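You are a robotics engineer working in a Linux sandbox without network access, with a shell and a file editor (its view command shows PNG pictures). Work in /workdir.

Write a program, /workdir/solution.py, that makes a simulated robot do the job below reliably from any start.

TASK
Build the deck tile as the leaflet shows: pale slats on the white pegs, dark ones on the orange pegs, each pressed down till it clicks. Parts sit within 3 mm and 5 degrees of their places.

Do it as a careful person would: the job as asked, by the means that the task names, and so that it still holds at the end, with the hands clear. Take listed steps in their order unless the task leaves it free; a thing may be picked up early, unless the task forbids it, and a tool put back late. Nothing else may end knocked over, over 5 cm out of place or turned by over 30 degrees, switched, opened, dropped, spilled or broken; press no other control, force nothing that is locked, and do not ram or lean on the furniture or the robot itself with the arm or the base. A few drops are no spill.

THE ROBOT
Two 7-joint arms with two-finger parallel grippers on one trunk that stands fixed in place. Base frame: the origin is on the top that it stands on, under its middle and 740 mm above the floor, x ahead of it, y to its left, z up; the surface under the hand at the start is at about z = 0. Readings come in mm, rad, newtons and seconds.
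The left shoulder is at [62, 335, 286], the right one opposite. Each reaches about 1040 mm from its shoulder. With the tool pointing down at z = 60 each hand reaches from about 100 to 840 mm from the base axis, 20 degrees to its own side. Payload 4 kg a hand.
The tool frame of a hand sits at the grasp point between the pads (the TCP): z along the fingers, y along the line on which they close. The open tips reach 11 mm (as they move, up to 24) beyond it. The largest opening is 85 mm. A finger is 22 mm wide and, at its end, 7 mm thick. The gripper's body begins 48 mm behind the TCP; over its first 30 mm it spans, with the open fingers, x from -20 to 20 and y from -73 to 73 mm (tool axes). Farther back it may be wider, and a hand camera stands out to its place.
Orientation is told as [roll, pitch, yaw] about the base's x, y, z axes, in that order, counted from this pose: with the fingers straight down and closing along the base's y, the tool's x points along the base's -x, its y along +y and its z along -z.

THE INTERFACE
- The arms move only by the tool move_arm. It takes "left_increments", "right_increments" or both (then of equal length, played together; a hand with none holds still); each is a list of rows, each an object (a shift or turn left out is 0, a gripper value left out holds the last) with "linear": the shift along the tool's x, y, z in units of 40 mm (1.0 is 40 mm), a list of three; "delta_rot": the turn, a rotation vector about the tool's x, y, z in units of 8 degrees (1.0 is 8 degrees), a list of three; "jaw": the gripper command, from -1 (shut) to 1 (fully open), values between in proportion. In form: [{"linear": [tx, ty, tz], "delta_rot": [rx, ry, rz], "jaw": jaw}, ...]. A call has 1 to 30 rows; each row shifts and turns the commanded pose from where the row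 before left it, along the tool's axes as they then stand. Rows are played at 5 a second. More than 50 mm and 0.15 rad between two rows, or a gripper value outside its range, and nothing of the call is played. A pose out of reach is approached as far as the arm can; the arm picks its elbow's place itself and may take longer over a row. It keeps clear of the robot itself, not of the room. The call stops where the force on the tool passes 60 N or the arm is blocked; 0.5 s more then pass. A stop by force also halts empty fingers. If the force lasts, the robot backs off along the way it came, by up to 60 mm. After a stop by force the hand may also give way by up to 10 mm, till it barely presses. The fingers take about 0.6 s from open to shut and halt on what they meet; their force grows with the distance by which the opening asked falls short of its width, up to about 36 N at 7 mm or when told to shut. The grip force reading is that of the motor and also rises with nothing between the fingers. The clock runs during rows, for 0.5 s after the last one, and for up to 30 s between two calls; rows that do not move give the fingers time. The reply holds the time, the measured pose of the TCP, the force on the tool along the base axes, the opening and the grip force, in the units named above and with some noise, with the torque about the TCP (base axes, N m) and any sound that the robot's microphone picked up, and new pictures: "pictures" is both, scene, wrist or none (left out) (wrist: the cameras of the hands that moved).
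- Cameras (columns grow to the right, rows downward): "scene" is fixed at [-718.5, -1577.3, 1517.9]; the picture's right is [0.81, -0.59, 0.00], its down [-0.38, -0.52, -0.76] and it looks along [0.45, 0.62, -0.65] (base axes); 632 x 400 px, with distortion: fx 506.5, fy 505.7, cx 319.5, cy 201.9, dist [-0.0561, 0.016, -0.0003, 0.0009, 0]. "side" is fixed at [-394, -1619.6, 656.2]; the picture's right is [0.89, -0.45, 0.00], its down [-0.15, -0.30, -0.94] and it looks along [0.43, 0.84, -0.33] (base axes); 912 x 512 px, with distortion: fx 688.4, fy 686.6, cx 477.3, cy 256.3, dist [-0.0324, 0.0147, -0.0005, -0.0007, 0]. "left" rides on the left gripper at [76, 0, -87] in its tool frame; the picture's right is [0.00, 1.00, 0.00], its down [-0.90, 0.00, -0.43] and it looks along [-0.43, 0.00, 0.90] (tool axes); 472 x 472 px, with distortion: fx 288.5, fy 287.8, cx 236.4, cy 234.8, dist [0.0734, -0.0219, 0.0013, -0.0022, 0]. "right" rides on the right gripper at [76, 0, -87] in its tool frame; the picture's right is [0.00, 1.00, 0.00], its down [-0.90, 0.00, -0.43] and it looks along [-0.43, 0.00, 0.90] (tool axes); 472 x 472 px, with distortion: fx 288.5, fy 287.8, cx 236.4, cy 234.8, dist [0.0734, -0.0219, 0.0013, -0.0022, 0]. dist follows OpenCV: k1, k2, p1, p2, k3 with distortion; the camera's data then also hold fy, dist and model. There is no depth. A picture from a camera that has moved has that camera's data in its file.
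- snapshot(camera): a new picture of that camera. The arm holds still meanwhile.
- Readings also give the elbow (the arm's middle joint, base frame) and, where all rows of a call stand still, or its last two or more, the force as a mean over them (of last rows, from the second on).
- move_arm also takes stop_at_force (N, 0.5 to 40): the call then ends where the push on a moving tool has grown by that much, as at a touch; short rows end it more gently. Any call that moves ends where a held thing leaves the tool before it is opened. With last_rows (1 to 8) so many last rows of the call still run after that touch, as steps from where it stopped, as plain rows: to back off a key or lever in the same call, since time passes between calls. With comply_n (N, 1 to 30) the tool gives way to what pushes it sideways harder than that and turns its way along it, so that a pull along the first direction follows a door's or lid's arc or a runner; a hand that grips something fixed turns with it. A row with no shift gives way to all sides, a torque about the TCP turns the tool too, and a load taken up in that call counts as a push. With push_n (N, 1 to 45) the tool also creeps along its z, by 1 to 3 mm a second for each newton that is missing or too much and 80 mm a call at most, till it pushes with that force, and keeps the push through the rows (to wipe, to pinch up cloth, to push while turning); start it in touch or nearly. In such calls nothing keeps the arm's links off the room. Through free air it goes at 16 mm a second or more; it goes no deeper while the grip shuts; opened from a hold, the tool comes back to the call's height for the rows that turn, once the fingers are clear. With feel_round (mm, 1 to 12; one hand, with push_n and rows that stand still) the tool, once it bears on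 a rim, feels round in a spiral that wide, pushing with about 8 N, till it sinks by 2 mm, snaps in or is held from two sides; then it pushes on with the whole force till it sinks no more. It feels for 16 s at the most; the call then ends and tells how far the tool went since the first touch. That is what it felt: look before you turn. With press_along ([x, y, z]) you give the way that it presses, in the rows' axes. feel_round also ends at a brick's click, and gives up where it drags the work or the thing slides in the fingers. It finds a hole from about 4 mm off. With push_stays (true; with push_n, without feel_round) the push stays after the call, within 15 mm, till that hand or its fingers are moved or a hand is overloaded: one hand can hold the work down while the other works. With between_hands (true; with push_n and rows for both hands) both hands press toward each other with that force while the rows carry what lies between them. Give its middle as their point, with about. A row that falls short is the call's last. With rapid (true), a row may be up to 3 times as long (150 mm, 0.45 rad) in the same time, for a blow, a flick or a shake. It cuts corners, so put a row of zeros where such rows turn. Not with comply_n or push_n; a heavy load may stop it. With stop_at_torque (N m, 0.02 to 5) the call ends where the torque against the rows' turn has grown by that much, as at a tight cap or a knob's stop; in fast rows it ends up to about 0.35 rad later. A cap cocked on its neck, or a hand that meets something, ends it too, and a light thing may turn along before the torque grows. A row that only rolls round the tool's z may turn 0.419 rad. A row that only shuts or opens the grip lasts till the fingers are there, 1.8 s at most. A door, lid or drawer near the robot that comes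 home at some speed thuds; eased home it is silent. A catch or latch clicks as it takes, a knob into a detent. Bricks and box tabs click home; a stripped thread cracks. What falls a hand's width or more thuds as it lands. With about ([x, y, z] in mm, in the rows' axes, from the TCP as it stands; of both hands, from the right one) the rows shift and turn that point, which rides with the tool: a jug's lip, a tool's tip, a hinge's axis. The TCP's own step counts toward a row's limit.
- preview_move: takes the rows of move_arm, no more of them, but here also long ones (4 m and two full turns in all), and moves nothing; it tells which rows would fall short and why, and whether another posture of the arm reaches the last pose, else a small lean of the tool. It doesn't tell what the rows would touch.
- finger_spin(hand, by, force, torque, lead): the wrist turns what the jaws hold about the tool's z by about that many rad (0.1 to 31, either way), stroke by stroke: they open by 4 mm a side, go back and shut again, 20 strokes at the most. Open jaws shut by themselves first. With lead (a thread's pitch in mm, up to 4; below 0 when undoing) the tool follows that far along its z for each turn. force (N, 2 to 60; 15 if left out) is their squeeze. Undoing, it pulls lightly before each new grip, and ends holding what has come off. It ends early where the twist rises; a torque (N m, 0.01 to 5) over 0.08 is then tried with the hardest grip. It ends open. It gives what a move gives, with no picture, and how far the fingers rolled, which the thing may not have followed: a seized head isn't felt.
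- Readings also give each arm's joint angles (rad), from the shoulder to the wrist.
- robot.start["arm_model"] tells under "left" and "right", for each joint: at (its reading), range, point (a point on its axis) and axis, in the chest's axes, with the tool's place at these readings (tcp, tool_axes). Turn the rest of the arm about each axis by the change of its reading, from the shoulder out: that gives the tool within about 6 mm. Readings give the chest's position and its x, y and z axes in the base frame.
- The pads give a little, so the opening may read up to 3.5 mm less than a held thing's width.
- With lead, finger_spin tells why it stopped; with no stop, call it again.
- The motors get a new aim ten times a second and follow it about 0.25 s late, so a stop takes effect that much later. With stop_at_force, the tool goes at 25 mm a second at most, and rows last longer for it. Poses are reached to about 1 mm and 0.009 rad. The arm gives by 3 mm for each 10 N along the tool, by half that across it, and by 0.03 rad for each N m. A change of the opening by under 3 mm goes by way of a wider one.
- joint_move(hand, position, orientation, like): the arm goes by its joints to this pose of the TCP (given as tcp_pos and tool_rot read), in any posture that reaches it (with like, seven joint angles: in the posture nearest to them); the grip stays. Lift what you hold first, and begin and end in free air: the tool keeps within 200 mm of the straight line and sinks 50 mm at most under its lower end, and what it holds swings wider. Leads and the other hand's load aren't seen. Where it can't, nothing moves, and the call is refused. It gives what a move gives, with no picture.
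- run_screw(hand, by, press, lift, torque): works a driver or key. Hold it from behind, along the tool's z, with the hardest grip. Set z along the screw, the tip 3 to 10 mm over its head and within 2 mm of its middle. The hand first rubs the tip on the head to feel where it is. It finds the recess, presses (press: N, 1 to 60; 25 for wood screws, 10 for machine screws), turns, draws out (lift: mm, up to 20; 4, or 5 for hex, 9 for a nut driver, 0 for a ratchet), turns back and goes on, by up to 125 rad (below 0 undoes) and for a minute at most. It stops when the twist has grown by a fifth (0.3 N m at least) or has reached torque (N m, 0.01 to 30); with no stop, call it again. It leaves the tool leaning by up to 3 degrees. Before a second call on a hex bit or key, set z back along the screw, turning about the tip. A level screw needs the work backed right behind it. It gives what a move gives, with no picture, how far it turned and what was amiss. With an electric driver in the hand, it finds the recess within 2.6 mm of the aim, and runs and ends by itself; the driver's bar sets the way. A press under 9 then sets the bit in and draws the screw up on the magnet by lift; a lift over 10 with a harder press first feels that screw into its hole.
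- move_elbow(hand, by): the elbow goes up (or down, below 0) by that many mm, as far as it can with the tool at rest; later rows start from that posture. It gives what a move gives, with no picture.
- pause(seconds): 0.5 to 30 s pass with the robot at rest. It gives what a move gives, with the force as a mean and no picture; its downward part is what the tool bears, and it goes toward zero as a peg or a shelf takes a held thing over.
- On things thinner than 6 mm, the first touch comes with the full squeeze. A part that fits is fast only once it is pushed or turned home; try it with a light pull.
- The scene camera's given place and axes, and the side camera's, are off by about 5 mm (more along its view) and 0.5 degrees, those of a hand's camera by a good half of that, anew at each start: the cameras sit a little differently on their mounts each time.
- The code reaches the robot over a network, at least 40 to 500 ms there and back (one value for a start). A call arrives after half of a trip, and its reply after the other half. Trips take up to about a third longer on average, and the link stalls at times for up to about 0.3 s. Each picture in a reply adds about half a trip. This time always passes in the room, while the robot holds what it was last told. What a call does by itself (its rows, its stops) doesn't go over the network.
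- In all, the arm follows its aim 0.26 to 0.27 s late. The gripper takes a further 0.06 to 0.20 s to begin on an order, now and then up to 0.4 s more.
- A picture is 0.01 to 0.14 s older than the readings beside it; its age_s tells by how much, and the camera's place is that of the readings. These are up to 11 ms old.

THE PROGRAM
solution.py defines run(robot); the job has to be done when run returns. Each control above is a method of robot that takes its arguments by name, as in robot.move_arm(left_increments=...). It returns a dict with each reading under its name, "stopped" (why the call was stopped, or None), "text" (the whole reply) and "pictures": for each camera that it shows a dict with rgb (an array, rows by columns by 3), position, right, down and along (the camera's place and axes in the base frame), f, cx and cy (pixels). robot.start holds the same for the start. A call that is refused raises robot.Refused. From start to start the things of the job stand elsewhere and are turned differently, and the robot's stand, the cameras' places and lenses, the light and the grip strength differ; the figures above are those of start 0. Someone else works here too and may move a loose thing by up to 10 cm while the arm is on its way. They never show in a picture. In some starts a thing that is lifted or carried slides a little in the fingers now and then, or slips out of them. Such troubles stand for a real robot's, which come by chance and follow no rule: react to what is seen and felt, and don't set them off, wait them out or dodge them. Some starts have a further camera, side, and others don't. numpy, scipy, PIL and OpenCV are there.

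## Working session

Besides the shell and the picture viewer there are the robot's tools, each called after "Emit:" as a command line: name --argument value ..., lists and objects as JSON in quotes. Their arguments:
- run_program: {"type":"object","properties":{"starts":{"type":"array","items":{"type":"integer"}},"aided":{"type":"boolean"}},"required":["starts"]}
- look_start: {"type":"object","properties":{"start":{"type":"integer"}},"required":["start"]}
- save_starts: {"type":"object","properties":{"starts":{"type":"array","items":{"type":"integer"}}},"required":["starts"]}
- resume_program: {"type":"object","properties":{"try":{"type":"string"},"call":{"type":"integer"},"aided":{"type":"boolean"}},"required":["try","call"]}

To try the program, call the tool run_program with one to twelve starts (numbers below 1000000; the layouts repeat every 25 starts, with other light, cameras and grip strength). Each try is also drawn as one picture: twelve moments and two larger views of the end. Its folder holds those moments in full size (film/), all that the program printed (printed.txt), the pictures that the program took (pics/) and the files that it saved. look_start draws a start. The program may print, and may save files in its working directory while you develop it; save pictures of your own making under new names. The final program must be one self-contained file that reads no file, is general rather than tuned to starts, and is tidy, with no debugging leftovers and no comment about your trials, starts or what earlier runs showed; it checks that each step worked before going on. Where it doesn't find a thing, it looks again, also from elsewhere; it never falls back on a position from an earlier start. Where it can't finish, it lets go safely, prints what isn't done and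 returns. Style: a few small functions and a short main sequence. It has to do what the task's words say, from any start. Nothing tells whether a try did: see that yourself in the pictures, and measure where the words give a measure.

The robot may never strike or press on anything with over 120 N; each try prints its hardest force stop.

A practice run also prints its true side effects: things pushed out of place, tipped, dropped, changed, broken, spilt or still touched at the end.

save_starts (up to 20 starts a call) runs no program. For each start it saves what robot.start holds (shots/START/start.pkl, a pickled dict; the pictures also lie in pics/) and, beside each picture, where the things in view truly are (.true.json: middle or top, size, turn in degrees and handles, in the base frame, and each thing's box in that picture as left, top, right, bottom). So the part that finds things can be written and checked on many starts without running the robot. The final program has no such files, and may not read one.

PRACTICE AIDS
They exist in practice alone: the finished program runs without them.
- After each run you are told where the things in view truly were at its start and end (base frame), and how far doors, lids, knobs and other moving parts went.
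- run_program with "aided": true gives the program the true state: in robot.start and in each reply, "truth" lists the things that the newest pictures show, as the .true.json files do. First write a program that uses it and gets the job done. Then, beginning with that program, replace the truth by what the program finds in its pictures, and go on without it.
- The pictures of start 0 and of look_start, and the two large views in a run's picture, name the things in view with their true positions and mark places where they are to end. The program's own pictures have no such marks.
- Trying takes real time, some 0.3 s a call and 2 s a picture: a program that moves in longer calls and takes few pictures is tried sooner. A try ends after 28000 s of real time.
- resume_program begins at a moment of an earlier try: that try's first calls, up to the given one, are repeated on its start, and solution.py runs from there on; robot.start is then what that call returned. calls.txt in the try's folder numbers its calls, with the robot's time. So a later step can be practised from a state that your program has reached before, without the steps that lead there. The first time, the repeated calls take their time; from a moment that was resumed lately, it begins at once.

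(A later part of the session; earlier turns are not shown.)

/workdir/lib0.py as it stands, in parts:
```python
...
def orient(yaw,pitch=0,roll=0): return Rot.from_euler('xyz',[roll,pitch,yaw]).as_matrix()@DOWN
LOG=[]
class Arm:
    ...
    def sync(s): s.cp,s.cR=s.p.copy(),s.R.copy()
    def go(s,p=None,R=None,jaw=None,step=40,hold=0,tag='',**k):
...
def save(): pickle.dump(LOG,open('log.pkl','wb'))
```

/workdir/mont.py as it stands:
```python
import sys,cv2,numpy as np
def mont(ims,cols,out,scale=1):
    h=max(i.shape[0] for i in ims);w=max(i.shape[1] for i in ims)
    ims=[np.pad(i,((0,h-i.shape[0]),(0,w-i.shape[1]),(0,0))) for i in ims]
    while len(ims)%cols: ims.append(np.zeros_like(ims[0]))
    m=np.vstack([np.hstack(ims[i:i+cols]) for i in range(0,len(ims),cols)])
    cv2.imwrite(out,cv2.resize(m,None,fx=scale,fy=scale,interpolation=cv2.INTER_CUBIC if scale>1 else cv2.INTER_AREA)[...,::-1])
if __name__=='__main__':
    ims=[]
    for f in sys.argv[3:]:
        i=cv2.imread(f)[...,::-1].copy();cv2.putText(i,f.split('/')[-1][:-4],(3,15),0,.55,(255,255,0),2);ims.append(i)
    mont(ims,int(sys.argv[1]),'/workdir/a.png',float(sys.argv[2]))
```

View /workdir/a.png

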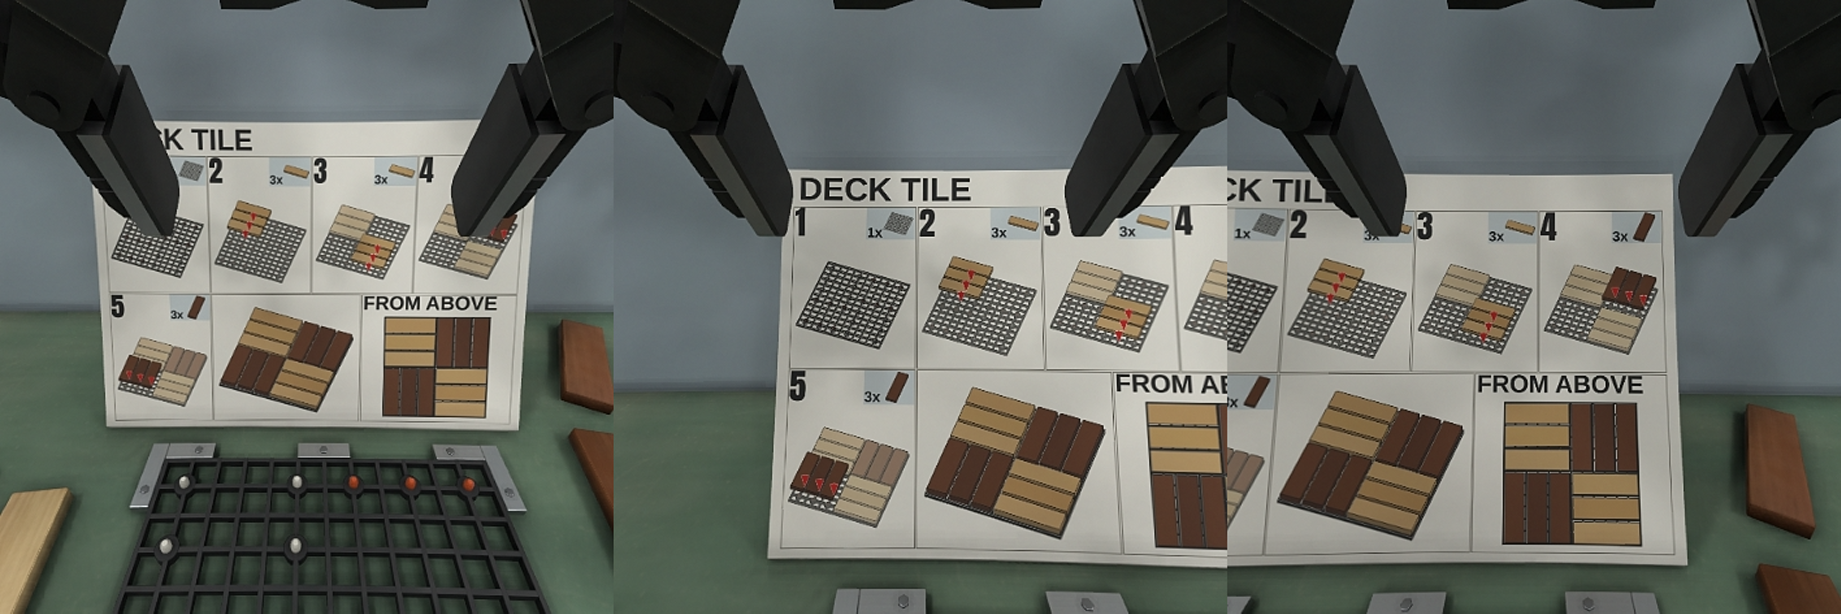

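View /workdir/b.png

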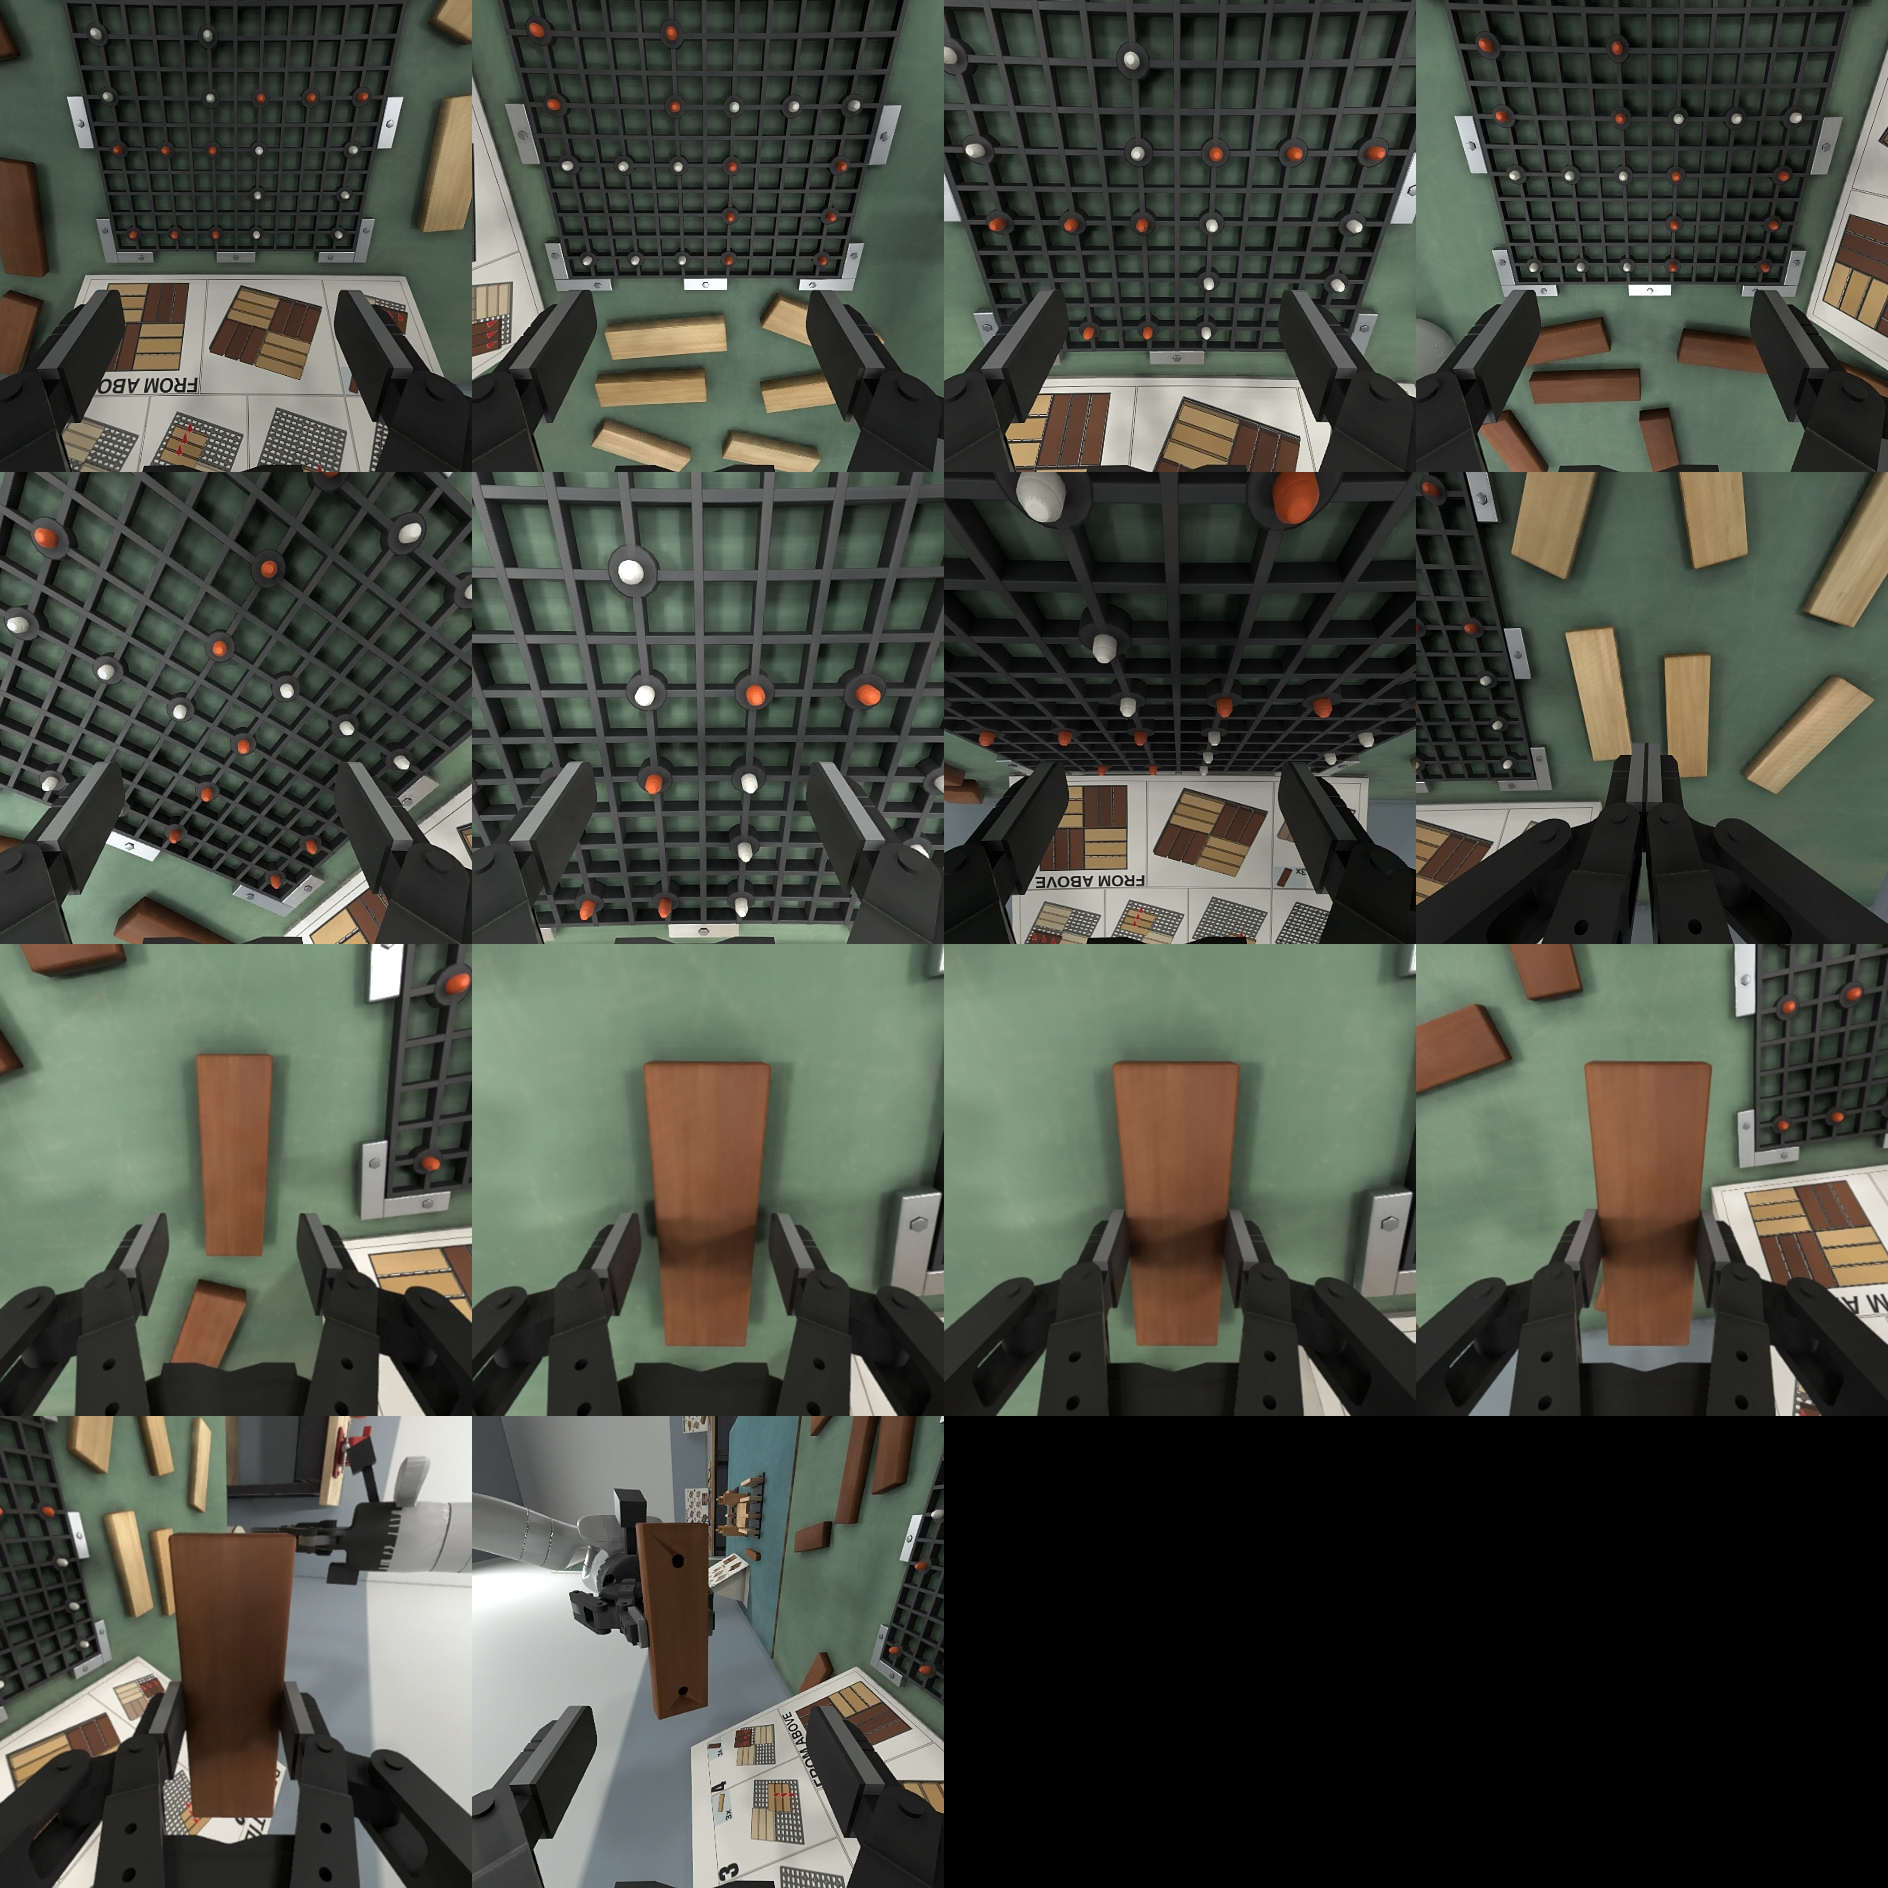

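```bash
cd /workdir; cat > vis0.py <<'E'
import numpy as np, cv2
from scipy.optimize import least_squares
from scipy.spatial.transform import Rotation as Rot
class View:
    def __init__(s,pic,fix=np.zeros(6)):
        s.pic=pic;s.rgb=np.asarray(pic['rgb'],np.float32)
        A=Rot.from_matrix(np.column_stack([pic['right'],pic['down'],pic['along']])).as_matrix()
        s.pos=np.asarray(pic['position'])+A@fix[:3];s.axes=A@Rot.from_rotvec(fix[3:]).as_matrix()
        s.f=np.array([pic['f'],pic.get('fy',pic['f'])]);s.c=np.array([pic['cx'],pic['cy']]);s.dist=np.array(pic.get('dist',np.zeros(5)),float)
    def project(s,P):
        q=(P-s.pos)@s.axes;d=np.maximum(q[...,2],1e-3);x,y=np.clip(q[...,0]/d,-1.5,1.5),np.clip(q[...,1]/d,-1.5,1.5)
        k1,k2,p1,p2,k3=s.dist;r=x*x+y*y;g=1+r*(k1+r*(k2+r*k3))
        return np.stack([x*g+2*p1*x*y+p2*(r+2*x*x),y*g+p1*(r+2*y*y)+2*p2*x*y],-1)*s.f+s.c
    def sample(s,P,im=None):
        uv=s.project(P).astype(np.float32)
        return cv2.remap(s.rgb if im is None else im,uv[...,0],uv[...,1],cv2.INTER_LINEAR)
def plane(c,half,step,z):
    t=np.arange(-half,half+step/2,step);X,Y=np.meshgrid(c[0]+t,c[1]+t,indexing='ij');return np.dstack([X,Y,np.full_like(X,z)])
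PEGS=[(s*x,s*y,0) for s in(1,-1) for x in(25,75,125) for y in(25,125)]+[(s*x,-s*y,1) for s in(1,-1) for y in(25,75,125) for x in(25,125)]
PEGS=np.array(PEGS,float)
def peg_px(v,p,lo=.2,hi=.45):
    for it in range(3):
        G=plane(p,9,.25,13.5);red=v.sample(G)[...,0];r=np.linalg.norm(G[...,:2]-p[:2],axis=2)
        if red.min()<=0: return None
        b=np.median(red[(r>6.5)&(r<9)]);t=np.percentile(red[r<7],92)
        if t<1.7*b: return None
        w=np.clip(((red-b)/(t-b)-lo)/(hi-lo),0,1)*(r<(9,7.5,6.5)[it])
        p=(G*w[...,None]).sum((0,1))/w.sum()
    a=w.sum()/16
    return v.project(p),a
E
cat > t1.py <<'E'
from vis0 import *
import pickle
L=pickle.load(open('runs/003_start0/log.pkl','rb'))
pics=[r['pictures'][h] for t,h,r in L if t=='grid']
for lo,hi in((.2,.45),(.1,.3),(.3,.7)):
  obs=[]
  for i,p in enumerate(pics):
    v=View(p)
    for g in PEGS:
        P=np.array([350+g[0],-85+g[1],13.5])
        if v.project(P)[1]>285: continue
        o=peg_px(v,P,lo,hi)
        if o: obs.append((i,g,*o))
  def res(x):
    V=[View(p,x[:6]) for p in pics];R=Rot.from_euler('z',x[9]).as_matrix()
    return np.concatenate([V[i].project(R@[g[0],g[1],0]+x[6:9])-uv for i,g,uv,a in obs])
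  s=least_squares(res,np.r_[np.zeros(6),350,-85,13.5,0],loss='soft_l1',f_scale=.4)
  print(s.x.round(4),len(obs),s.fun.std(), np.sqrt(np.diag(np.linalg.inv(s.jac.T@s.jac))).round(4)*s.fun.std())
  r=s.fun.reshape(-1,2);I=np.array([o[0] for o in obs])
  for i in range(len(pics)): print(i,r[I==i].mean(0).round(2),r[I==i].std(0).round(2),np.percentile([o[3] for o in obs if o[0]==i],[0,50,100]).round())
DOWN=np.diag([-1.,1,-1])
for t,h,r in L:
    if r['pictures']:
        R=Rot.from_euler('xyz',r[h+'_tool_rot']).as_matrix()@DOWN;v=View(r['pictures'][h])
        print(t,h,((v.pos-r[h+'_tcp_pos'])@R).round(2),Rot.from_matrix(R.T@v.axes).as_rotvec().round(4))
print([k for k in L[0][2]])
from mont import mont
P=[r['pictures'][h]['rgb'] for t,h,r in L if r['pictures']]
mont([P[9][130:280,120:320],P[-1][90:240,110:310],P[14][100:250,130:330]],3,'a.png',3)
E
python3 t1.py
```

```text
[ 2.921500e+00  3.960410e+01 -8.331770e+01  3.300000e-03 -1.200000e-03
  4.600000e-03  3.489845e+02 -8.559060e+01  1.093378e+02 -7.500000e-03] 83 0.2427841833164951 [3.19868162e-01 6.09839879e+00 1.28809391e+01 3.88454693e-04
 1.91799505e-03 2.57351234e-03 4.37011530e-02 3.78743326e-02
 1.42623811e+01 3.03480229e-03]
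0 [-0.08  0.07] [0.16 0.13] [50. 62. 77.]
1 [0.02 0.04] [0.26 0.19] [50. 59. 80.]
2 [-0.05  0.03] [0.28 0.14] [53. 71. 92.]
3 [ 0.12 -0.15] [0.25 0.21] [52. 64. 78.]
4 [-0.15  0.08] [0.29 0.17] [54. 71. 83.]
5 [ 0.4  -0.13] [0.35 0.27] [62. 73. 83.]
[ 3.125900e+00  3.597080e+01 -7.567370e+01  3.400000e-03 -2.300000e-03
  5.800000e-03  3.490461e+02 -8.558680e+01  1.006291e+02 -9.000000e-03] 83 0.21667037390429 [2.78616434e-01 5.33971136e+00 1.12794263e+01 3.25005561e-04
 1.64669484e-03 2.23170485e-03 3.80906517e-02 3.29555639e-02
 1.24893787e+01 2.64337856e-03]
0 [-0.08  0.06] [0.13 0.13] [58. 71. 90.]
1 [0.04 0.04] [0.22 0.16] [56. 72. 90.]
2 [-0.09  0.04] [0.23 0.14] [59. 82. 97.]
3 [ 0.12 -0.15] [0.21 0.17] [60. 75. 94.]
4 [-0.14  0.08] [0.3  0.16] [59. 76. 88.]
5 [ 0.37 -0.11] [0.25 0.2 ] [64. 77. 89.]
[ 2.727700e+00  4.876490e+01 -1.024804e+02  3.400000e-03 -2.000000e-04
  3.600000e-03  3.487956e+02 -8.557960e+01  1.312775e+02 -6.300000e-03] 83 0.29280350577231073 [3.92708062e-01 7.52730469e+00 1.59031247e+01 4.68485609e-04
 2.34242805e-03 3.16227786e-03 5.33780791e-02 4.80490553e-02
 1.76075631e+01 3.74788487e-03]
0 [-0.09  0.07] [0.22 0.11] [39. 47. 65.]
1 [0.05 0.04] [0.25 0.22] [37. 45. 63.]
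2 [0.   0.01] [0.33 0.12] [41. 54. 79.]
3 [ 0.09 -0.16] [0.28 0.25] [37. 48. 60.]
4 [-0.08  0.09] [0.36 0.21] [44. 64. 72.]
5 [ 0.5 -0.2] [0.67 0.5 ] [58. 67. 72.]
leaf left [ 76.6   -0.14 -86.64] [-0.3467 -0.3487  1.5418]
leaf left [ 76.96  -0.56 -86.68] [-0.3481 -0.3494  1.5407]
leaf left [ 76.83  -0.67 -86.68] [-0.3482 -0.3478  1.541 ]
grid left [ 76.83  -0.18 -86.45] [-0.3464 -0.3482  1.5419]
grid left [ 77.     0.53 -86.1 ] [-0.3484 -0.3477  1.5424]
grid left [ 76.8   -0.42 -86.4 ] [-0.3463 -0.348   1.5426]
grid left [ 75.83  -0.46 -86.55] [-0.3493 -0.3499  1.5419]
grid left [ 76.34  -0.36 -86.65] [-0.347  -0.3504  1.542 ]
grid left [ 76.9   -0.47 -86.6 ] [-0.3468 -0.3492  1.5412]
peg left [ 76.84   0.1  -86.74] [-0.3464 -0.3486  1.5415]
shut left [ 76.53  -0.24 -86.65] [-0.347  -0.3491  1.5419]
over right [ 77.2    0.36 -87.39] [-0.3476 -0.3499  1.5412]
down right [ 76.94   0.46 -87.05] [-0.3478 -0.3485  1.5422]
grip right [ 76.93   0.53 -87.05] [-0.3471 -0.3498  1.542 ]
lift right [ 77.19   0.29 -87.55] [-0.3475 -0.3491  1.5419]
show right [ 77.2    0.7  -86.41] [-0.3483 -0.3497  1.5437]
see left [ 7.687e+01  2.000e-02 -8.636e+01] [-0.3482 -0.3498  1.5406]
['stopped', 'text', 'clock', 'left_tcp_pos', 'left_tool_rot', 'left_wrist_force', 'left_ft_torque', 'left_finger_gap', 'left_grasp_force', 'left_joint angles', 'left_elbow', 'right_tcp_pos', 'right_tool_rot', 'right_wrist_force', 'right_ft_torque', 'right_finger_gap', 'right_grasp_force', 'right_joint angles', 'right_elbow', "left joints allow a turn about the tool's z of", 'chest position', 'chest axes', 'truth', 'pictures']
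```

View /workdir/a.png

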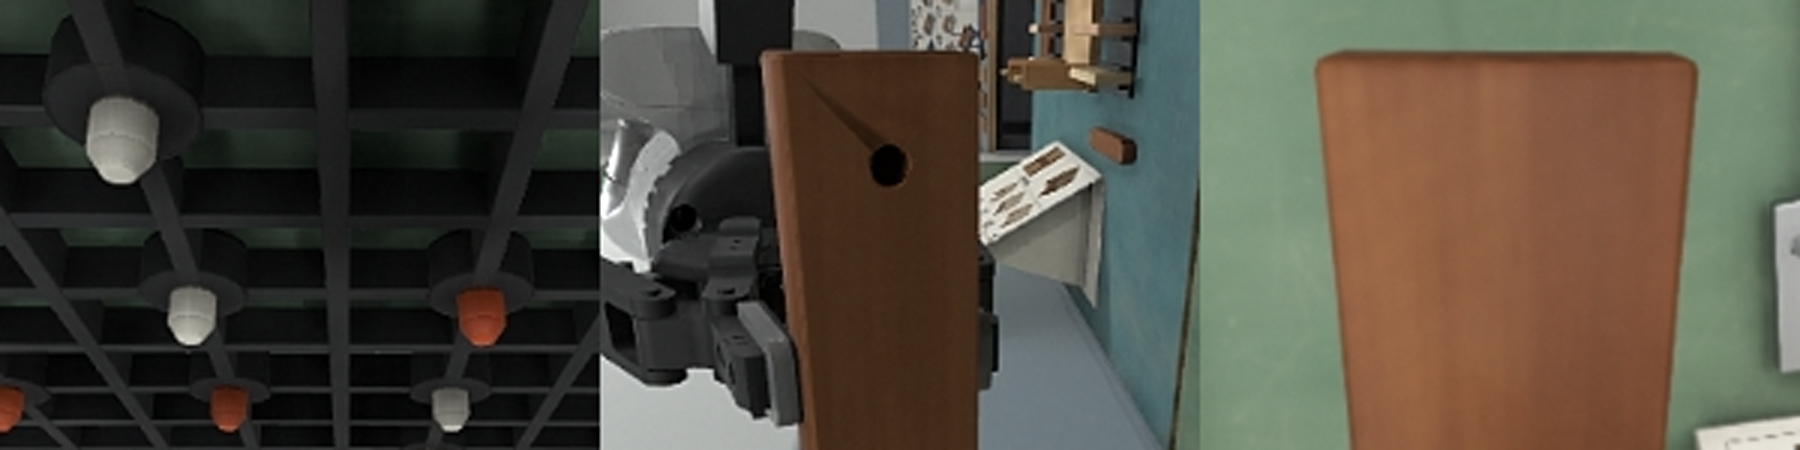

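```bash
cd /workdir; cat > t1.py <<'E'
from vis0 import *
import pickle
np.set_printoptions(suppress=True,linewidth=200)
DOWN=np.diag([-1.,1,-1])
L=pickle.load(open('runs/003_start0/log.pkl','rb'))
for mode in (0,1):
  pics=[]
  for t,h,r in L:
    if t=='grid':
        p=dict(r['pictures'][h])
        if mode:
            R=Rot.from_euler('xyz',r[h+'_tool_rot']).as_matrix()@DOWN
            p['position']=r[h+'_tcp_pos']+R@[76.7,-.2,-86.5];A=R@Rot.from_rotvec([-0.3474,-0.3487,1.5418]).as_matrix()
            p['right'],p['down'],p['along']=A.T
        pics.append(p)
  obs=[]
  for i,p in enumerate(pics):
    v=View(p)
    for g in PEGS:
        P=np.array([350+g[0],-85+g[1],13.5])
        if v.project(P)[1]>285: continue
        o=peg_px(v,P,.1,.3)
        if o: obs.append((i,g,*o))
  def res(x):
    V=[View(p,x[:6]) for p in pics];R=Rot.from_euler('z',x[8]).as_matrix()
    return np.concatenate([V[i].project(R@[g[0],g[1],0]+[x[6],x[7],13.5])-uv for i,g,uv,a in obs])
  s=least_squares(res,np.r_[np.zeros(6),350,-85,0],loss='soft_l1',f_scale=.4)
  print(s.x.round(4),len(obs),s.fun.std(), (np.sqrt(np.diag(np.linalg.inv(s.jac.T@s.jac)))*s.fun.std()).round(4))
  r=s.fun.reshape(-1,2);I=np.array([o[0] for o in obs])
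  for i in range(len(pics)): print(i,r[I==i].mean(0).round(2),r[I==i].std(0).round(2))
E
python3 t1.py
cat lib0.py - > solution.py <<'E'
def short(r):
    print('   ',[l for l in r['text'].split('\n') if not l.startswith(('left','right','chest','clock'))])
def near(robot,h,p):
    r=robot.snapshot(camera=h);LOG.append(('snap',h,r))
    t=min([t for t in r['truth'] if 'slat' in t['name']],key=lambda t:np.linalg.norm(np.array(t['centre'][:2])-p));print('   TRUE',t['centre'],t['yaw'],t['tilt'],t['foot_top_z'])
def one(robot,A,s,yaw,t,ty,zg,zr,off=(0,0)):
    print('=====',s,t,zg,off)
    A.go([*s,90],orient(np.radians(yaw)),jaw=.4)
    A.go([*s,zg],step=15,hold=2)
    A.go(jaw=-1,hold=1,tag='grip',pictures='wrist')
    e=A.R.T@(np.r_[s,0]-A.p)
    A.go([*s,80])
    R=orient(np.radians(ty));q=np.array(t)+off-(R@[e[0],0,0])[:2]
    A.go([*q,80],R)
    A.go([*q,zg+22],step=10,hold=2,tag='hover',pictures='wrist');near(robot,A.h,t)
    r=A.go([*q,zg+zr],step=1,stop_at_force=6,tag='touch');short(r)
    if r['stopped']: A.cp[2]=A.p[2]
    near(robot,A.h,t)
    r=A.go(jaw=.25,hold=2,tag='open');short(r);near(robot,A.h,t)
    A.go([*t,70]);A.go(jaw=-1);A.go([*t,60],hold=1)
    r=A.go([*t,45],step=1,stop_at_force=4,tag='touch');short(r)
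    A.cp[2]=A.p[2]
    for i in range(9):
        r=A.go(A.cp-[0,0,2],hold=2,tag='press');short(r)
        if r['stopped']: A.sync();break
    near(robot,A.h,t)
    A.go([*t,90],jaw=-1)
def run(robot):
    L=Arm(robot,'left')
    one(robot,L,(397,152),5,(425,-10),-90,30,8)
    one(robot,L,(421,240),3,(475,-10),-90,30,8,(0,1.5))
    save()
E
```

```text
[  3.4665  -1.2637   3.0161   0.0045  -0.0049   0.0109 348.8736 -85.7433  -0.0147] 83 0.2601911285060867 [0.3326 0.111  0.0716 0.0004 0.002  0.0026 0.0363 0.0327 0.0031]
0 [-0.06  0.01] [0.13 0.13]
1 [-0.08  0.06] [0.21 0.15]
2 [0.14 0.03] [0.22 0.16]
3 [ 0.13 -0.17] [0.22 0.15]
4 [-0.26  0.41] [0.36 0.2 ]
5 [ 0.25 -0.53] [0.3  0.28]
[  3.271   -0.9317   3.214    0.0043  -0.0009   0.0066 349.6179 -84.9353  -0.0091] 83 0.23338701998506325 [0.2772 0.0849 0.0571 0.0003 0.0016 0.0021 0.0327 0.0282 0.0026]
0 [ 0.05 -0.14] [0.13 0.14]
1 [-0.26  0.05] [0.28 0.18]
2 [ 0.09 -0.05] [0.19 0.13]
3 [0.16 0.07] [0.2  0.13]
4 [-0.19  0.16] [0.19 0.09]
5 [ 0.21 -0.23] [0.31 0.25]
```

Emit:
run_program --starts '[0]' --aided true

```text
start 0: the program ran to its end; ended at 67 s after 52 calls; force stops 0; side effects: none; picture: runs/004_start0/film.png
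truly, at the start (base frame, mm): pale tile slat middle [209.0, 140.0, 8.0], turned 155.0 degrees; pale tile slat middle [201.0, 244.0, 8.0], turned 13.0 degrees; pale tile slat middle [250.0, 384.0, 8.0], turned 162.0 degrees; pale tile slat middle [397.0, 152.0, 8.0], turned 5.0 degrees; pale tile slat middle [421.0, 240.0, 8.0], turned 3.0 degrees; pale tile slat middle [445.0, 368.0, 8.0], turned -31.0 degrees; dark tile slat middle [226.0, -324.0, 8.0], turned -78.0 degrees; dark tile slat middle [265.0, -400.0, 8.0], turned -89.0 degrees; dark tile slat middle [148.0, -529.0, 8.0], turned 15.0 degrees; dark tile slat middle [459.0, -339.0, 8.0], turned 81.0 degrees; dark tile slat middle [368.0, -528.0, 8.0], turned 10.0 degrees; dark tile slat middle [635.0, -400.0, 8.0], turned 63.0 degrees; leaflet middle [634.0, -73.0, 133.0], turned -90.0 degrees; tile grid middle [350.0, -85.0, 9.0], turned -90.0 degrees
truly, at the end (base frame, mm): pale tile slat middle [209.0, 140.0, 8.0], turned 155.0 degrees; pale tile slat middle [201.0, 244.0, 8.0], turned 13.0 degrees; pale tile slat middle [250.0, 384.0, 8.0], turned 162.0 degrees; pale tile slat middle [426.0, -11.0, 17.0], turned -90.0 degrees; pale tile slat middle [471.0, -1.0, 25.0], turned -89.0 degrees; pale tile slat middle [445.0, 368.0, 8.0], turned -31.0 degrees; dark tile slat middle [226.0, -324.0, 8.0], turned -78.0 degrees; dark tile slat middle [265.0, -400.0, 8.0], turned -89.0 degrees; dark tile slat middle [148.0, -529.0, 8.0], turned 15.0 degrees; dark tile slat middle [459.0, -339.0, 8.0], turned 81.0 degrees; dark tile slat middle [368.0, -528.0, 8.0], turned 10.0 degrees; dark tile slat middle [635.0, -400.0, 8.0], turned 63.0 degrees; leaflet middle [634.0, -73.0, 133.0], turned -90.0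 degrees; tile grid middle [350.0, -86.0, 9.0], turned -90.0 degrees

   TRUE [472.0, 0.0, 25.0] -88.0 8 [14.0, 37.0]
 left t 50.9 cmd [475. -10.  70.] err [-2.9 10.   1.2] [0.   0.   0.06] F [0.0, -0.2, -0.3] [-0.01, 0.0, 0.01] gap 53.1 0.0 None None
 left t 52.1 cmd [475. -10.  70.] err [-2.7 10.2  0.9] [0.002 0.    0.06 ] F [0.0, 0.2, 0.1] [0.0, -0.01, -0.02] gap 0.2 26.2 None None
 left t 53.0 cmd [475. -10.  60.] err [-2.2  9.9  0.8] [0.002 0.    0.06 ] F [0.0, -0.9, -0.3] [0.03, 0.0, 0.0] gap 0.2 26.1 None None
touch left t 54.9 cmd [475. -10.  45.] err [-1.7  8.9 12.5] [0.   0.   0.06] F [-1.0, 0.6, 0.1] [-0.02, -0.03, -0.01] gap 0.2 26.1 stopped in row 7 (left hand): the force on the tool changed by as much as was asked; the commanded pose now lies on the row's line, as far along as the tool got None
    ["stopped in row 7 (left hand): the force on the tool changed by as much as was asked; the commanded pose now lies on the row's line, as far along as the tool got"]
press left t 56.1 cmd [475.  -10.   55.5] err [-1.2  9.2  2. ] [ 0.    -0.002  0.061] F [-0.2, 1.3, 4.2] [-0.01, 0.01, 0.01] gap 0.2 26.1 None None
    []
press left t 57.3 cmd [475.  -10.   53.5] err [-1.4  9.2  3.9] [ 0.    -0.003  0.061] F [-0.1, 1.6, 6.7] [0.0, -0.06, 0.0] gap 0.2 26.1 None None
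    []
press left t 58.5 cmd [475.  -10.   51.5] err [-1.4  9.1  5.9] [ 0.    -0.005  0.059] F [1.1, 1.7, 9.8] [0.05, -0.03, -0.02] gap 0.2 26.7 None None
    []
press left t 59.6 cmd [475.  -10.   49.5] err [-1.4  9.   7.8] [ 0.    -0.005  0.059] F [-0.1, 3.0, 14.5] [0.05, 0.04, 0.02] gap 0.2 25.8 None None
    []
press left t 60.8 cmd [475.  -10.   47.5] err [-1.3  8.8  9.8] [ 0.    -0.005  0.059] F [-2.2, 2.6, 17.5] [0.08, 0.05, 0.02] gap 0.2 25.9 None None
    []
press left t 62.0 cmd [475.  -10.   45.5] err [-1.2  8.6 11.8] [ 0.    -0.005  0.059] F [-2.0, 3.8, 19.2] [0.08, 0.03, 0.0] gap 0.2 25.9 None None
    []
press left t 63.1 cmd [475.  -10.   43.5] err [-1.4  8.6 13.7] [-0.002 -0.007  0.059] F [-2.6, 4.2, 24.9] [0.13, 0.08, 0.0] gap 0.2 26.4 None None
    []
press left t 64.3 cmd [475.  -10.   41.5] err [-1.4  8.3 15.7] [-0.002 -0.009  0.059] F [-2.0, 4.4, 27.9] [0.17, 0.01, -0.05] gap 0.2 26.2 None None
    []
press left t 65.5 cmd [475.  -10.   39.5] err [-1.2  8.2 17.7] [-0.004 -0.009  0.059] F [-3.3, 3.8, 32.1] [0.16, 0.08, 0.05] gap 0.2 26.0 None None
    []
   TRUE [472.0, -2.0, 25.0] -88.0 0 [17.0, 34.0]
 left t 66.5 cmd [475. -10.  90.] err [-3.6  8.6  0.6] [-0.002 -0.     0.06 ] F [-1.3, 0.0, -0.8] [0.0, 0.0, -0.02] gap 0.2 26.2 None None
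```

```bash
cd /workdir; grep -v '^    \[\]' $(ls -d runs/* | tail -1)/printed.txt | grep -v '^ left' | sed 's/stopped in row.*as was asked/STOP/; s/; the commanded pose now.*got//' | cut -c1-210
```

```text
===== (397, 152) (425, -10) 30 (0, 0)
grip left t 5.5 cmd [397. 152.  30.] err [-0.1  0.9  0.2] [-0.002  0.002 -0.002] F [-0.5, 0.1, -0.7] [0.05, -0.04, 0.01] gap 44.0 35.5 None None
hover left t 11.1 cmd [425.   -9.9  52. ] err [-1.6 -0.2  0.1] [-0.003  0.    -0.007] F [-0.1, -0.1, -0.8] [0.01, 0.0, 0.02] gap 44.0 35.7 None None
   TRUE [424.0, -10.0, 30.0] -90.0 0 [22.0, 38.0]
touch left t 14.6 cmd [425.   -9.9  38. ] err [-0.2  0.5  1.2] [ 0.     0.    -0.005] F [-0.2, 0.6, 2.4] [0.12, 0.03, -0.01] gap 44.0 35.2 None None
    ['heard: snap']
   TRUE [425.0, -9.0, 17.0] -90.0 0 [9.0, 25.0]
open left t 16.2 cmd [425.   -9.9  38. ] err [-0.2  0.4  0.2] [ 0.     0.    -0.005] F [0.2, 0.9, -1.1] [0.0, -0.02, -0.01] gap 53.1 0.0 None None
   TRUE [425.0, -9.0, 17.0] -90.0 0 [9.0, 25.0]
touch left t 22.9 cmd [425. -10.  45.] err [-0.3  0.1  4.1] [-0.    -0.002 -0.005] F [-0.5, 0.3, 0.1] [0.01, 0.02, 0.01] gap 0.0 29.0 STOP None
    ["STOP"]
press left t 24.0 cmd [425.  -10.   47.1] err [-0.2  0.   2. ] [ 0.002 -0.002 -0.005] F [-1.3, 2.5, 5.5] [0.05, 0.02, 0.04] gap 0.0 25.5 None None
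press left t 25.2 cmd [425.  -10.   45.1] err [-0.1  0.   4. ] [-0.    -0.002 -0.005] F [-1.9, 1.6, 7.5] [0.04, 0.09, 0.0] gap 0.0 25.8 None None
press left t 26.4 cmd [425.  -10.   43.1] err [-0.1  0.   5.9] [-0.    -0.002 -0.005] F [-1.8, 2.4, 9.4] [0.04, 0.08, 0.03] gap 0.0 26.2 None None
press left t 27.6 cmd [425.  -10.   41.1] err [-0.1 -0.1  7.9] [-0.    -0.003 -0.005] F [-2.4, 2.7, 13.2] [0.03, 0.04, 0.03] gap 0.0 25.6 None None
press left t 28.7 cmd [425.  -10.   39.1] err [ 0.  -0.2  9.9] [-0.    -0.003 -0.005] F [-3.4, 5.4, 19.4] [0.14, 0.1, 0.01] gap 0.0 25.9 None None
press left t 29.9 cmd [425.  -10.   37.1] err [ 0.1 -0.3 11.9] [-0.    -0.003 -0.005] F [-4.4, 6.0, 22.5] [0.16, 0.11, 0.05] gap 0.0 25.9 None None
press left t 31.1 cmd [425.  -10.   35.1] err [ 0.3 -0.3 13.7] [-0.    -0.004 -0.007] F [-5.3, 7.1, 26.9] [0.15, 0.09, 0.02] gap 0.0 25.9 None None
press left t 32.2 cmd [425.  -10.   33.1] err [ 0.3 -0.4 15.7] [-0.    -0.007 -0.007] F [-4.5, 5.8, 30.2] [0.15, 0.11, -0.02] gap 0.0 25.7 None None
press left t 33.4 cmd [425.  -10.   31.1] err [ 0.4 -0.6 17.7] [-0.    -0.007 -0.007] F [-5.0, 7.7, 34.5] [0.21, 0.17, -0.04] gap 0.0 26.2 None None
   TRUE [425.0, -10.0, 17.0] -90.0 0 [9.0, 25.0]
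===== (421, 240) (475, -10) 30 (0, 1.5)
grip left t 40.6 cmd [421. 240.  30.] err [1.  0.5 0.1] [-0.002 -0.002 -0.003] F [0.2, -0.4, -0.1] [0.02, 0.04, -0.03] gap 43.8 35.6 None None
hover left t 46.5 cmd [475.   -9.6  52. ] err [-2.5  8.7  2.9] [0.004 0.    0.061] F [-1.3, 0.7, 3.2] [0.2, 0.13, 0.0] gap 43.8 35.4 None None
   TRUE [472.0, 0.0, 33.0] -86.0 0 [24.0, 41.0]
touch left t 48.6 cmd [475.   -9.6  38. ] err [-2.3  8.3 13.6] [0.005 0.    0.06 ] F [0.1, 0.5, -0.7] [-0.05, -0.02, -0.04] gap 43.8 36.3 STOP None
    ["STOP"]
   TRUE [473.0, 0.0, 30.0] -87.0 4 [17.0, 42.0]
open left t 50.0 cmd [475.   -9.6  51.6] err [-2.9  9.   0. ] [0.005 0.    0.06 ] F [-0.3, 0.8, 1.1] [0.01, -0.02, 0.0] gap 53.1 0.0 None None
   TRUE [472.0, 0.0, 25.0] -88.0 8 [14.0, 37.0]
touch left t 54.9 cmd [475. -10.  45.] err [-1.7  8.9 12.5] [0.   0.   0.06] F [-1.0, 0.6, 0.1] [-0.02, -0.03, -0.01] gap 0.2 26.1 STOP None
    ["STOP"]
press left t 56.1 cmd [475.  -10.   55.5] err [-1.2  9.2  2. ] [ 0.    -0.002  0.061] F [-0.2, 1.3, 4.2] [-0.01, 0.01, 0.01] gap 0.2 26.1 None None
press left t 57.3 cmd [475.  -10.   53.5] err [-1.4  9.2  3.9] [ 0.    -0.003  0.061] F [-0.1, 1.6, 6.7] [0.0, -0.06, 0.0] gap 0.2 26.1 None None
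press left t 58.5 cmd [475.  -10.   51.5] err [-1.4  9.1  5.9] [ 0.    -0.005  0.059] F [1.1, 1.7, 9.8] [0.05, -0.03, -0.02] gap 0.2 26.7 None None
press left t 59.6 cmd [475.  -10.   49.5] err [-1.4  9.   7.8] [ 0.    -0.005  0.059] F [-0.1, 3.0, 14.5] [0.05, 0.04, 0.02] gap 0.2 25.8 None None
press left t 60.8 cmd [475.  -10.   47.5] err [-1.3  8.8  9.8] [ 0.    -0.005  0.059] F [-2.2, 2.6, 17.5] [0.08, 0.05, 0.02] gap 0.2 25.9 None None
press left t 62.0 cmd [475.  -10.   45.5] err [-1.2  8.6 11.8] [ 0.    -0.005  0.059] F [-2.0, 3.8, 19.2] [0.08, 0.03, 0.0] gap 0.2 25.9 None None
press left t 63.1 cmd [475.  -10.   43.5] err [-1.4  8.6 13.7] [-0.002 -0.007  0.059] F [-2.6, 4.2, 24.9] [0.13, 0.08, 0.0] gap 0.2 26.4 None None
press left t 64.3 cmd [475.  -10.   41.5] err [-1.4  8.3 15.7] [-0.002 -0.009  0.059] F [-2.0, 4.4, 27.9] [0.17, 0.01, -0.05] gap 0.2 26.2 None None
press left t 65.5 cmd [475.  -10.   39.5] err [-1.2  8.2 17.7] [-0.004 -0.009  0.059] F [-3.3, 3.8, 32.1] [0.16, 0.08, 0.05] gap 0.2 26.0 None None
   TRUE [472.0, -2.0, 25.0] -88.0 0 [17.0, 34.0]
```

```bash
cd /workdir; python3 -c "
import pickle,numpy as np
from mont import mont
L=pickle.load(open('runs/004_start0/log.pkl','rb'))
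for t,h,r in L:
    if 'clock' in r and (r['clock']<12 or 34<r['clock']<48): print(t,r['clock'],r['left_tcp_pos'],r['left_tool_rot'],r['left_joint angles'],r['left_elbow'],r['left_wrist_force'],[ (k,r[k]) for k in r if k not in L[0][2] and k not in('truth',)])
print([k for t,h,r in L for k in r if 'hear' in k], [ {k:v for k,v in r.items() if k not in('pictures','truth')} for t,h,r in L if t=='snap'][0])
P=[r['pictures'][h]['rgb'] for t,h,r in L if r['pictures']]
mont([P[i] for i in(1,3,7,10)],4,'a.png')
"
```

```text
 1.8 [395.9, 152.4, 90.5] [0.002, 0.002, 0.085] [0.265, 0.518, -0.297, 2.023, 0.246, 0.637, 2.33] [262.8, 281.6, 650.6] [0.2, 0.3, -0.1] []
 3.6 [396.8, 153.1, 29.9] [0.003, 0.002, 0.085] [0.33, 0.651, -0.211, 2.068, 0.295, 0.456, 2.29] [302.9, 253.9, 621.0] [0.6, -0.3, -0.2] [('left_mean force', [-0.07, -0.11, -0.4]), ('right_mean force', [0.05, -0.1, 0.21])]
grip 5.5 [396.9, 152.9, 30.2] [-0.002, 0.002, 0.085] [0.323, 0.649, -0.215, 2.07, 0.293, 0.45, 2.295] [302.1, 255.1, 624.6] [-0.5, 0.1, -0.7] [('left_mean force', [-0.22, -0.13, 0.2]), ('right_mean force', [-0.04, 0.05, 0.03])]
 6.5 [397.3, 153.0, 79.9] [-0.004, 0.002, 0.085] [0.267, 0.539, -0.286, 2.033, 0.253, 0.6, 2.33] [268.6, 281.6, 649.4] [0.1, 0.3, -1.9] []
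 9.6 [424.9, -10.7, 79.9] [0.002, -0.003, -1.569] [0.103, 1.22, -1.403, 1.607, 1.222, 1.396, 3.058] [449.8, 299.9, 434.8] [-1.0, -1.2, -0.8] []
hover 11.1 [423.4, -10.1, 52.1] [0.0, -0.003, -1.578] [0.106, 1.264, -1.377, 1.63, 1.271, 1.365, 3.042] [458.9, 297.9, 417.3] [-0.1, -0.1, -0.8] [('left_mean force', [0.21, 0.0, -1.25]), ('right_mean force', [-0.03, 0.16, 0.02])]
 34.5 [423.4, -9.0, 90.1] [0.002, -0.002, -1.576] [0.099, 1.216, -1.435, 1.606, 1.22, 1.429, 3.061] [455.4, 301.4, 439.0] [-0.6, 0.7, 1.0] []
 37.4 [421.0, 241.2, 90.3] [-0.004, -0.003, 0.05] [-0.553, 0.967, -1.332, 2.039, 1.091, 1.122, 1.789] [345.1, 520.9, 530.5] [1.9, 0.4, -0.5] []
 39.2 [421.9, 240.5, 30.0] [-0.002, 0.0, 0.049] [-0.489, 1.058, -1.192, 2.077, 1.246, 1.025, 1.696] [376.5, 505.8, 497.6] [0.8, 0.2, -0.1] [('left_mean force', [0.11, -0.03, -0.65]), ('right_mean force', [0.28, -0.25, -0.32])]
grip 40.6 [422.0, 240.5, 30.1] [-0.002, -0.002, 0.049] [-0.489, 1.058, -1.194, 2.077, 1.246, 1.023, 1.696] [376.5, 505.8, 497.6] [0.2, -0.4, -0.1] [('left_mean force', [-0.09, 0.02, 0.25]), ('right_mean force', [0.13, 0.04, -0.15])]
 41.6 [422.0, 240.5, 79.8] [-0.002, -0.002, 0.049] [-0.538, 0.979, -1.302, 2.042, 1.11, 1.103, 1.782] [352.5, 517.5, 524.5] [1.0, 0.1, -1.5] []
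 45.0 [471.9, -1.0, 80.8] [0.003, 0.0, -1.511] [0.099, 1.543, -1.827, 1.494, 1.564, 1.827, 3.054] [478.4, 301.5, 302.1] [0.4, 0.0, -0.1] [('left hand out of reach, approached as far as the arm can', 'row 12 (row 12: joint 7 at its end (1 is at the shoulder); short by 9.0 mm and 0.052 rad)')]
hover 46.5 [472.5, -0.9, 54.9] [0.0, 0.004, -1.51] [0.087, 1.55, -1.752, 1.503, 1.56, 1.758, 3.058] [479.9, 306.2, 300.4] [-1.3, 0.7, 3.2] [('left_mean force', [-0.66, 0.2, 3.54]), ('right_mean force', [0.01, -0.04, -0.19])]
['heard'] {'stopped': None, 'text': 'taken', 'taken': ''}
```

View /workdir/a.png

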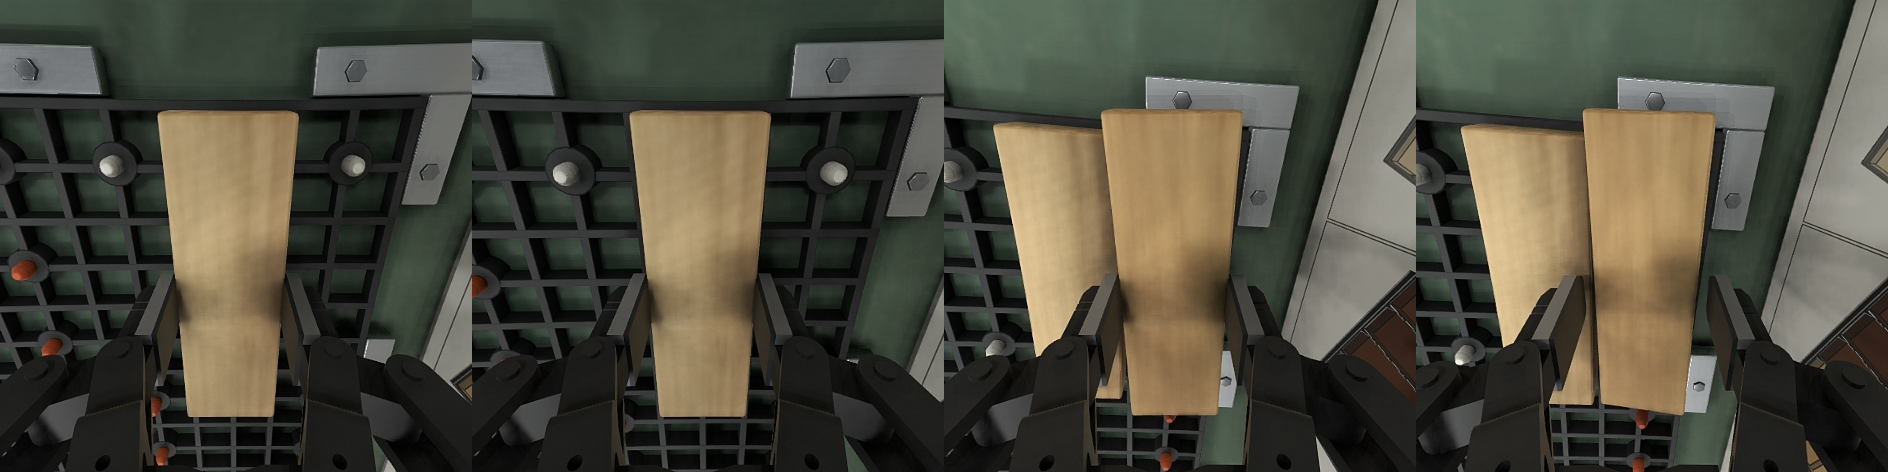

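```bash
cd /workdir; cat > t2.py <<'E'
from vis0 import *
import pickle,json
from mont import mont
out=[]
for s,c in((3,'scene'),(6,'scene'),(0,'side'),(7,'scene'),(8,'side'),(8,'scene')):
    d=pickle.load(open(f'shots/{s}/start.pkl','rb'));v=View(d['pictures'][c]);im=d['pictures'][c]['rgb'].copy()
    T={t['name']:t for t in json.load(open(f'shots/{s}/pics/000_scene.true.json'))['things']}
    def line(P,col=(255,0,0)): cv2.polylines(im,[v.project(np.array(P,float)).round().astype(np.int32)],False,col,1)
    def ball(p,r,col=(255,255,0)):
        p=np.array(p,float);cv2.circle(im,tuple(v.project(p).round().astype(int)),int(r*v.f[0]/((p-v.pos)@v.axes[:,2])),col,1)
    l=T['leaflet'];R=Rot.from_euler('z',l['yaw']+90,degrees=True).as_matrix();o=np.r_[l['centre'][:2],0]
    line([o+R@p for p in[(-96,210,0),(-96,-210,0),(43,-210,265),(43,210,265),(-96,210,0),(96,210,0),(96,-210,0),(-96,-210,0)]])
    l=T['tile grid'];R=Rot.from_euler('z',l['yaw']+90,degrees=True).as_matrix();o=np.r_[l['centre'][:2],0]
    line([o+R@p for p in[(400,650,0),(400,-650,0),(-400,-650,0),(-400,650,0),(400,650,0)]],(0,255,255))
    for p,r in(((0,0,30),55),((-40,0,130),40),((-100,0,400),25),((-150,0,700),25),((60,330,50),48),((60,-330,50),48),((60,-330,286),60),((60,330,286),60)): ball(p,r)
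    for h in('left','right'):
        for p,r in(((-76,0,87),25),((-55,0,150),30),((0,0,310),48),((0,0,100),42)): ball(np.array(d[h+'_tcp_pos'])+p,r,(255,0,255))
    if c=='side': im=im[:400,140:772]
    out.append(im)
mont(out,3,'a.png')
E
python3 t2.py
```

```text
(no output)
```

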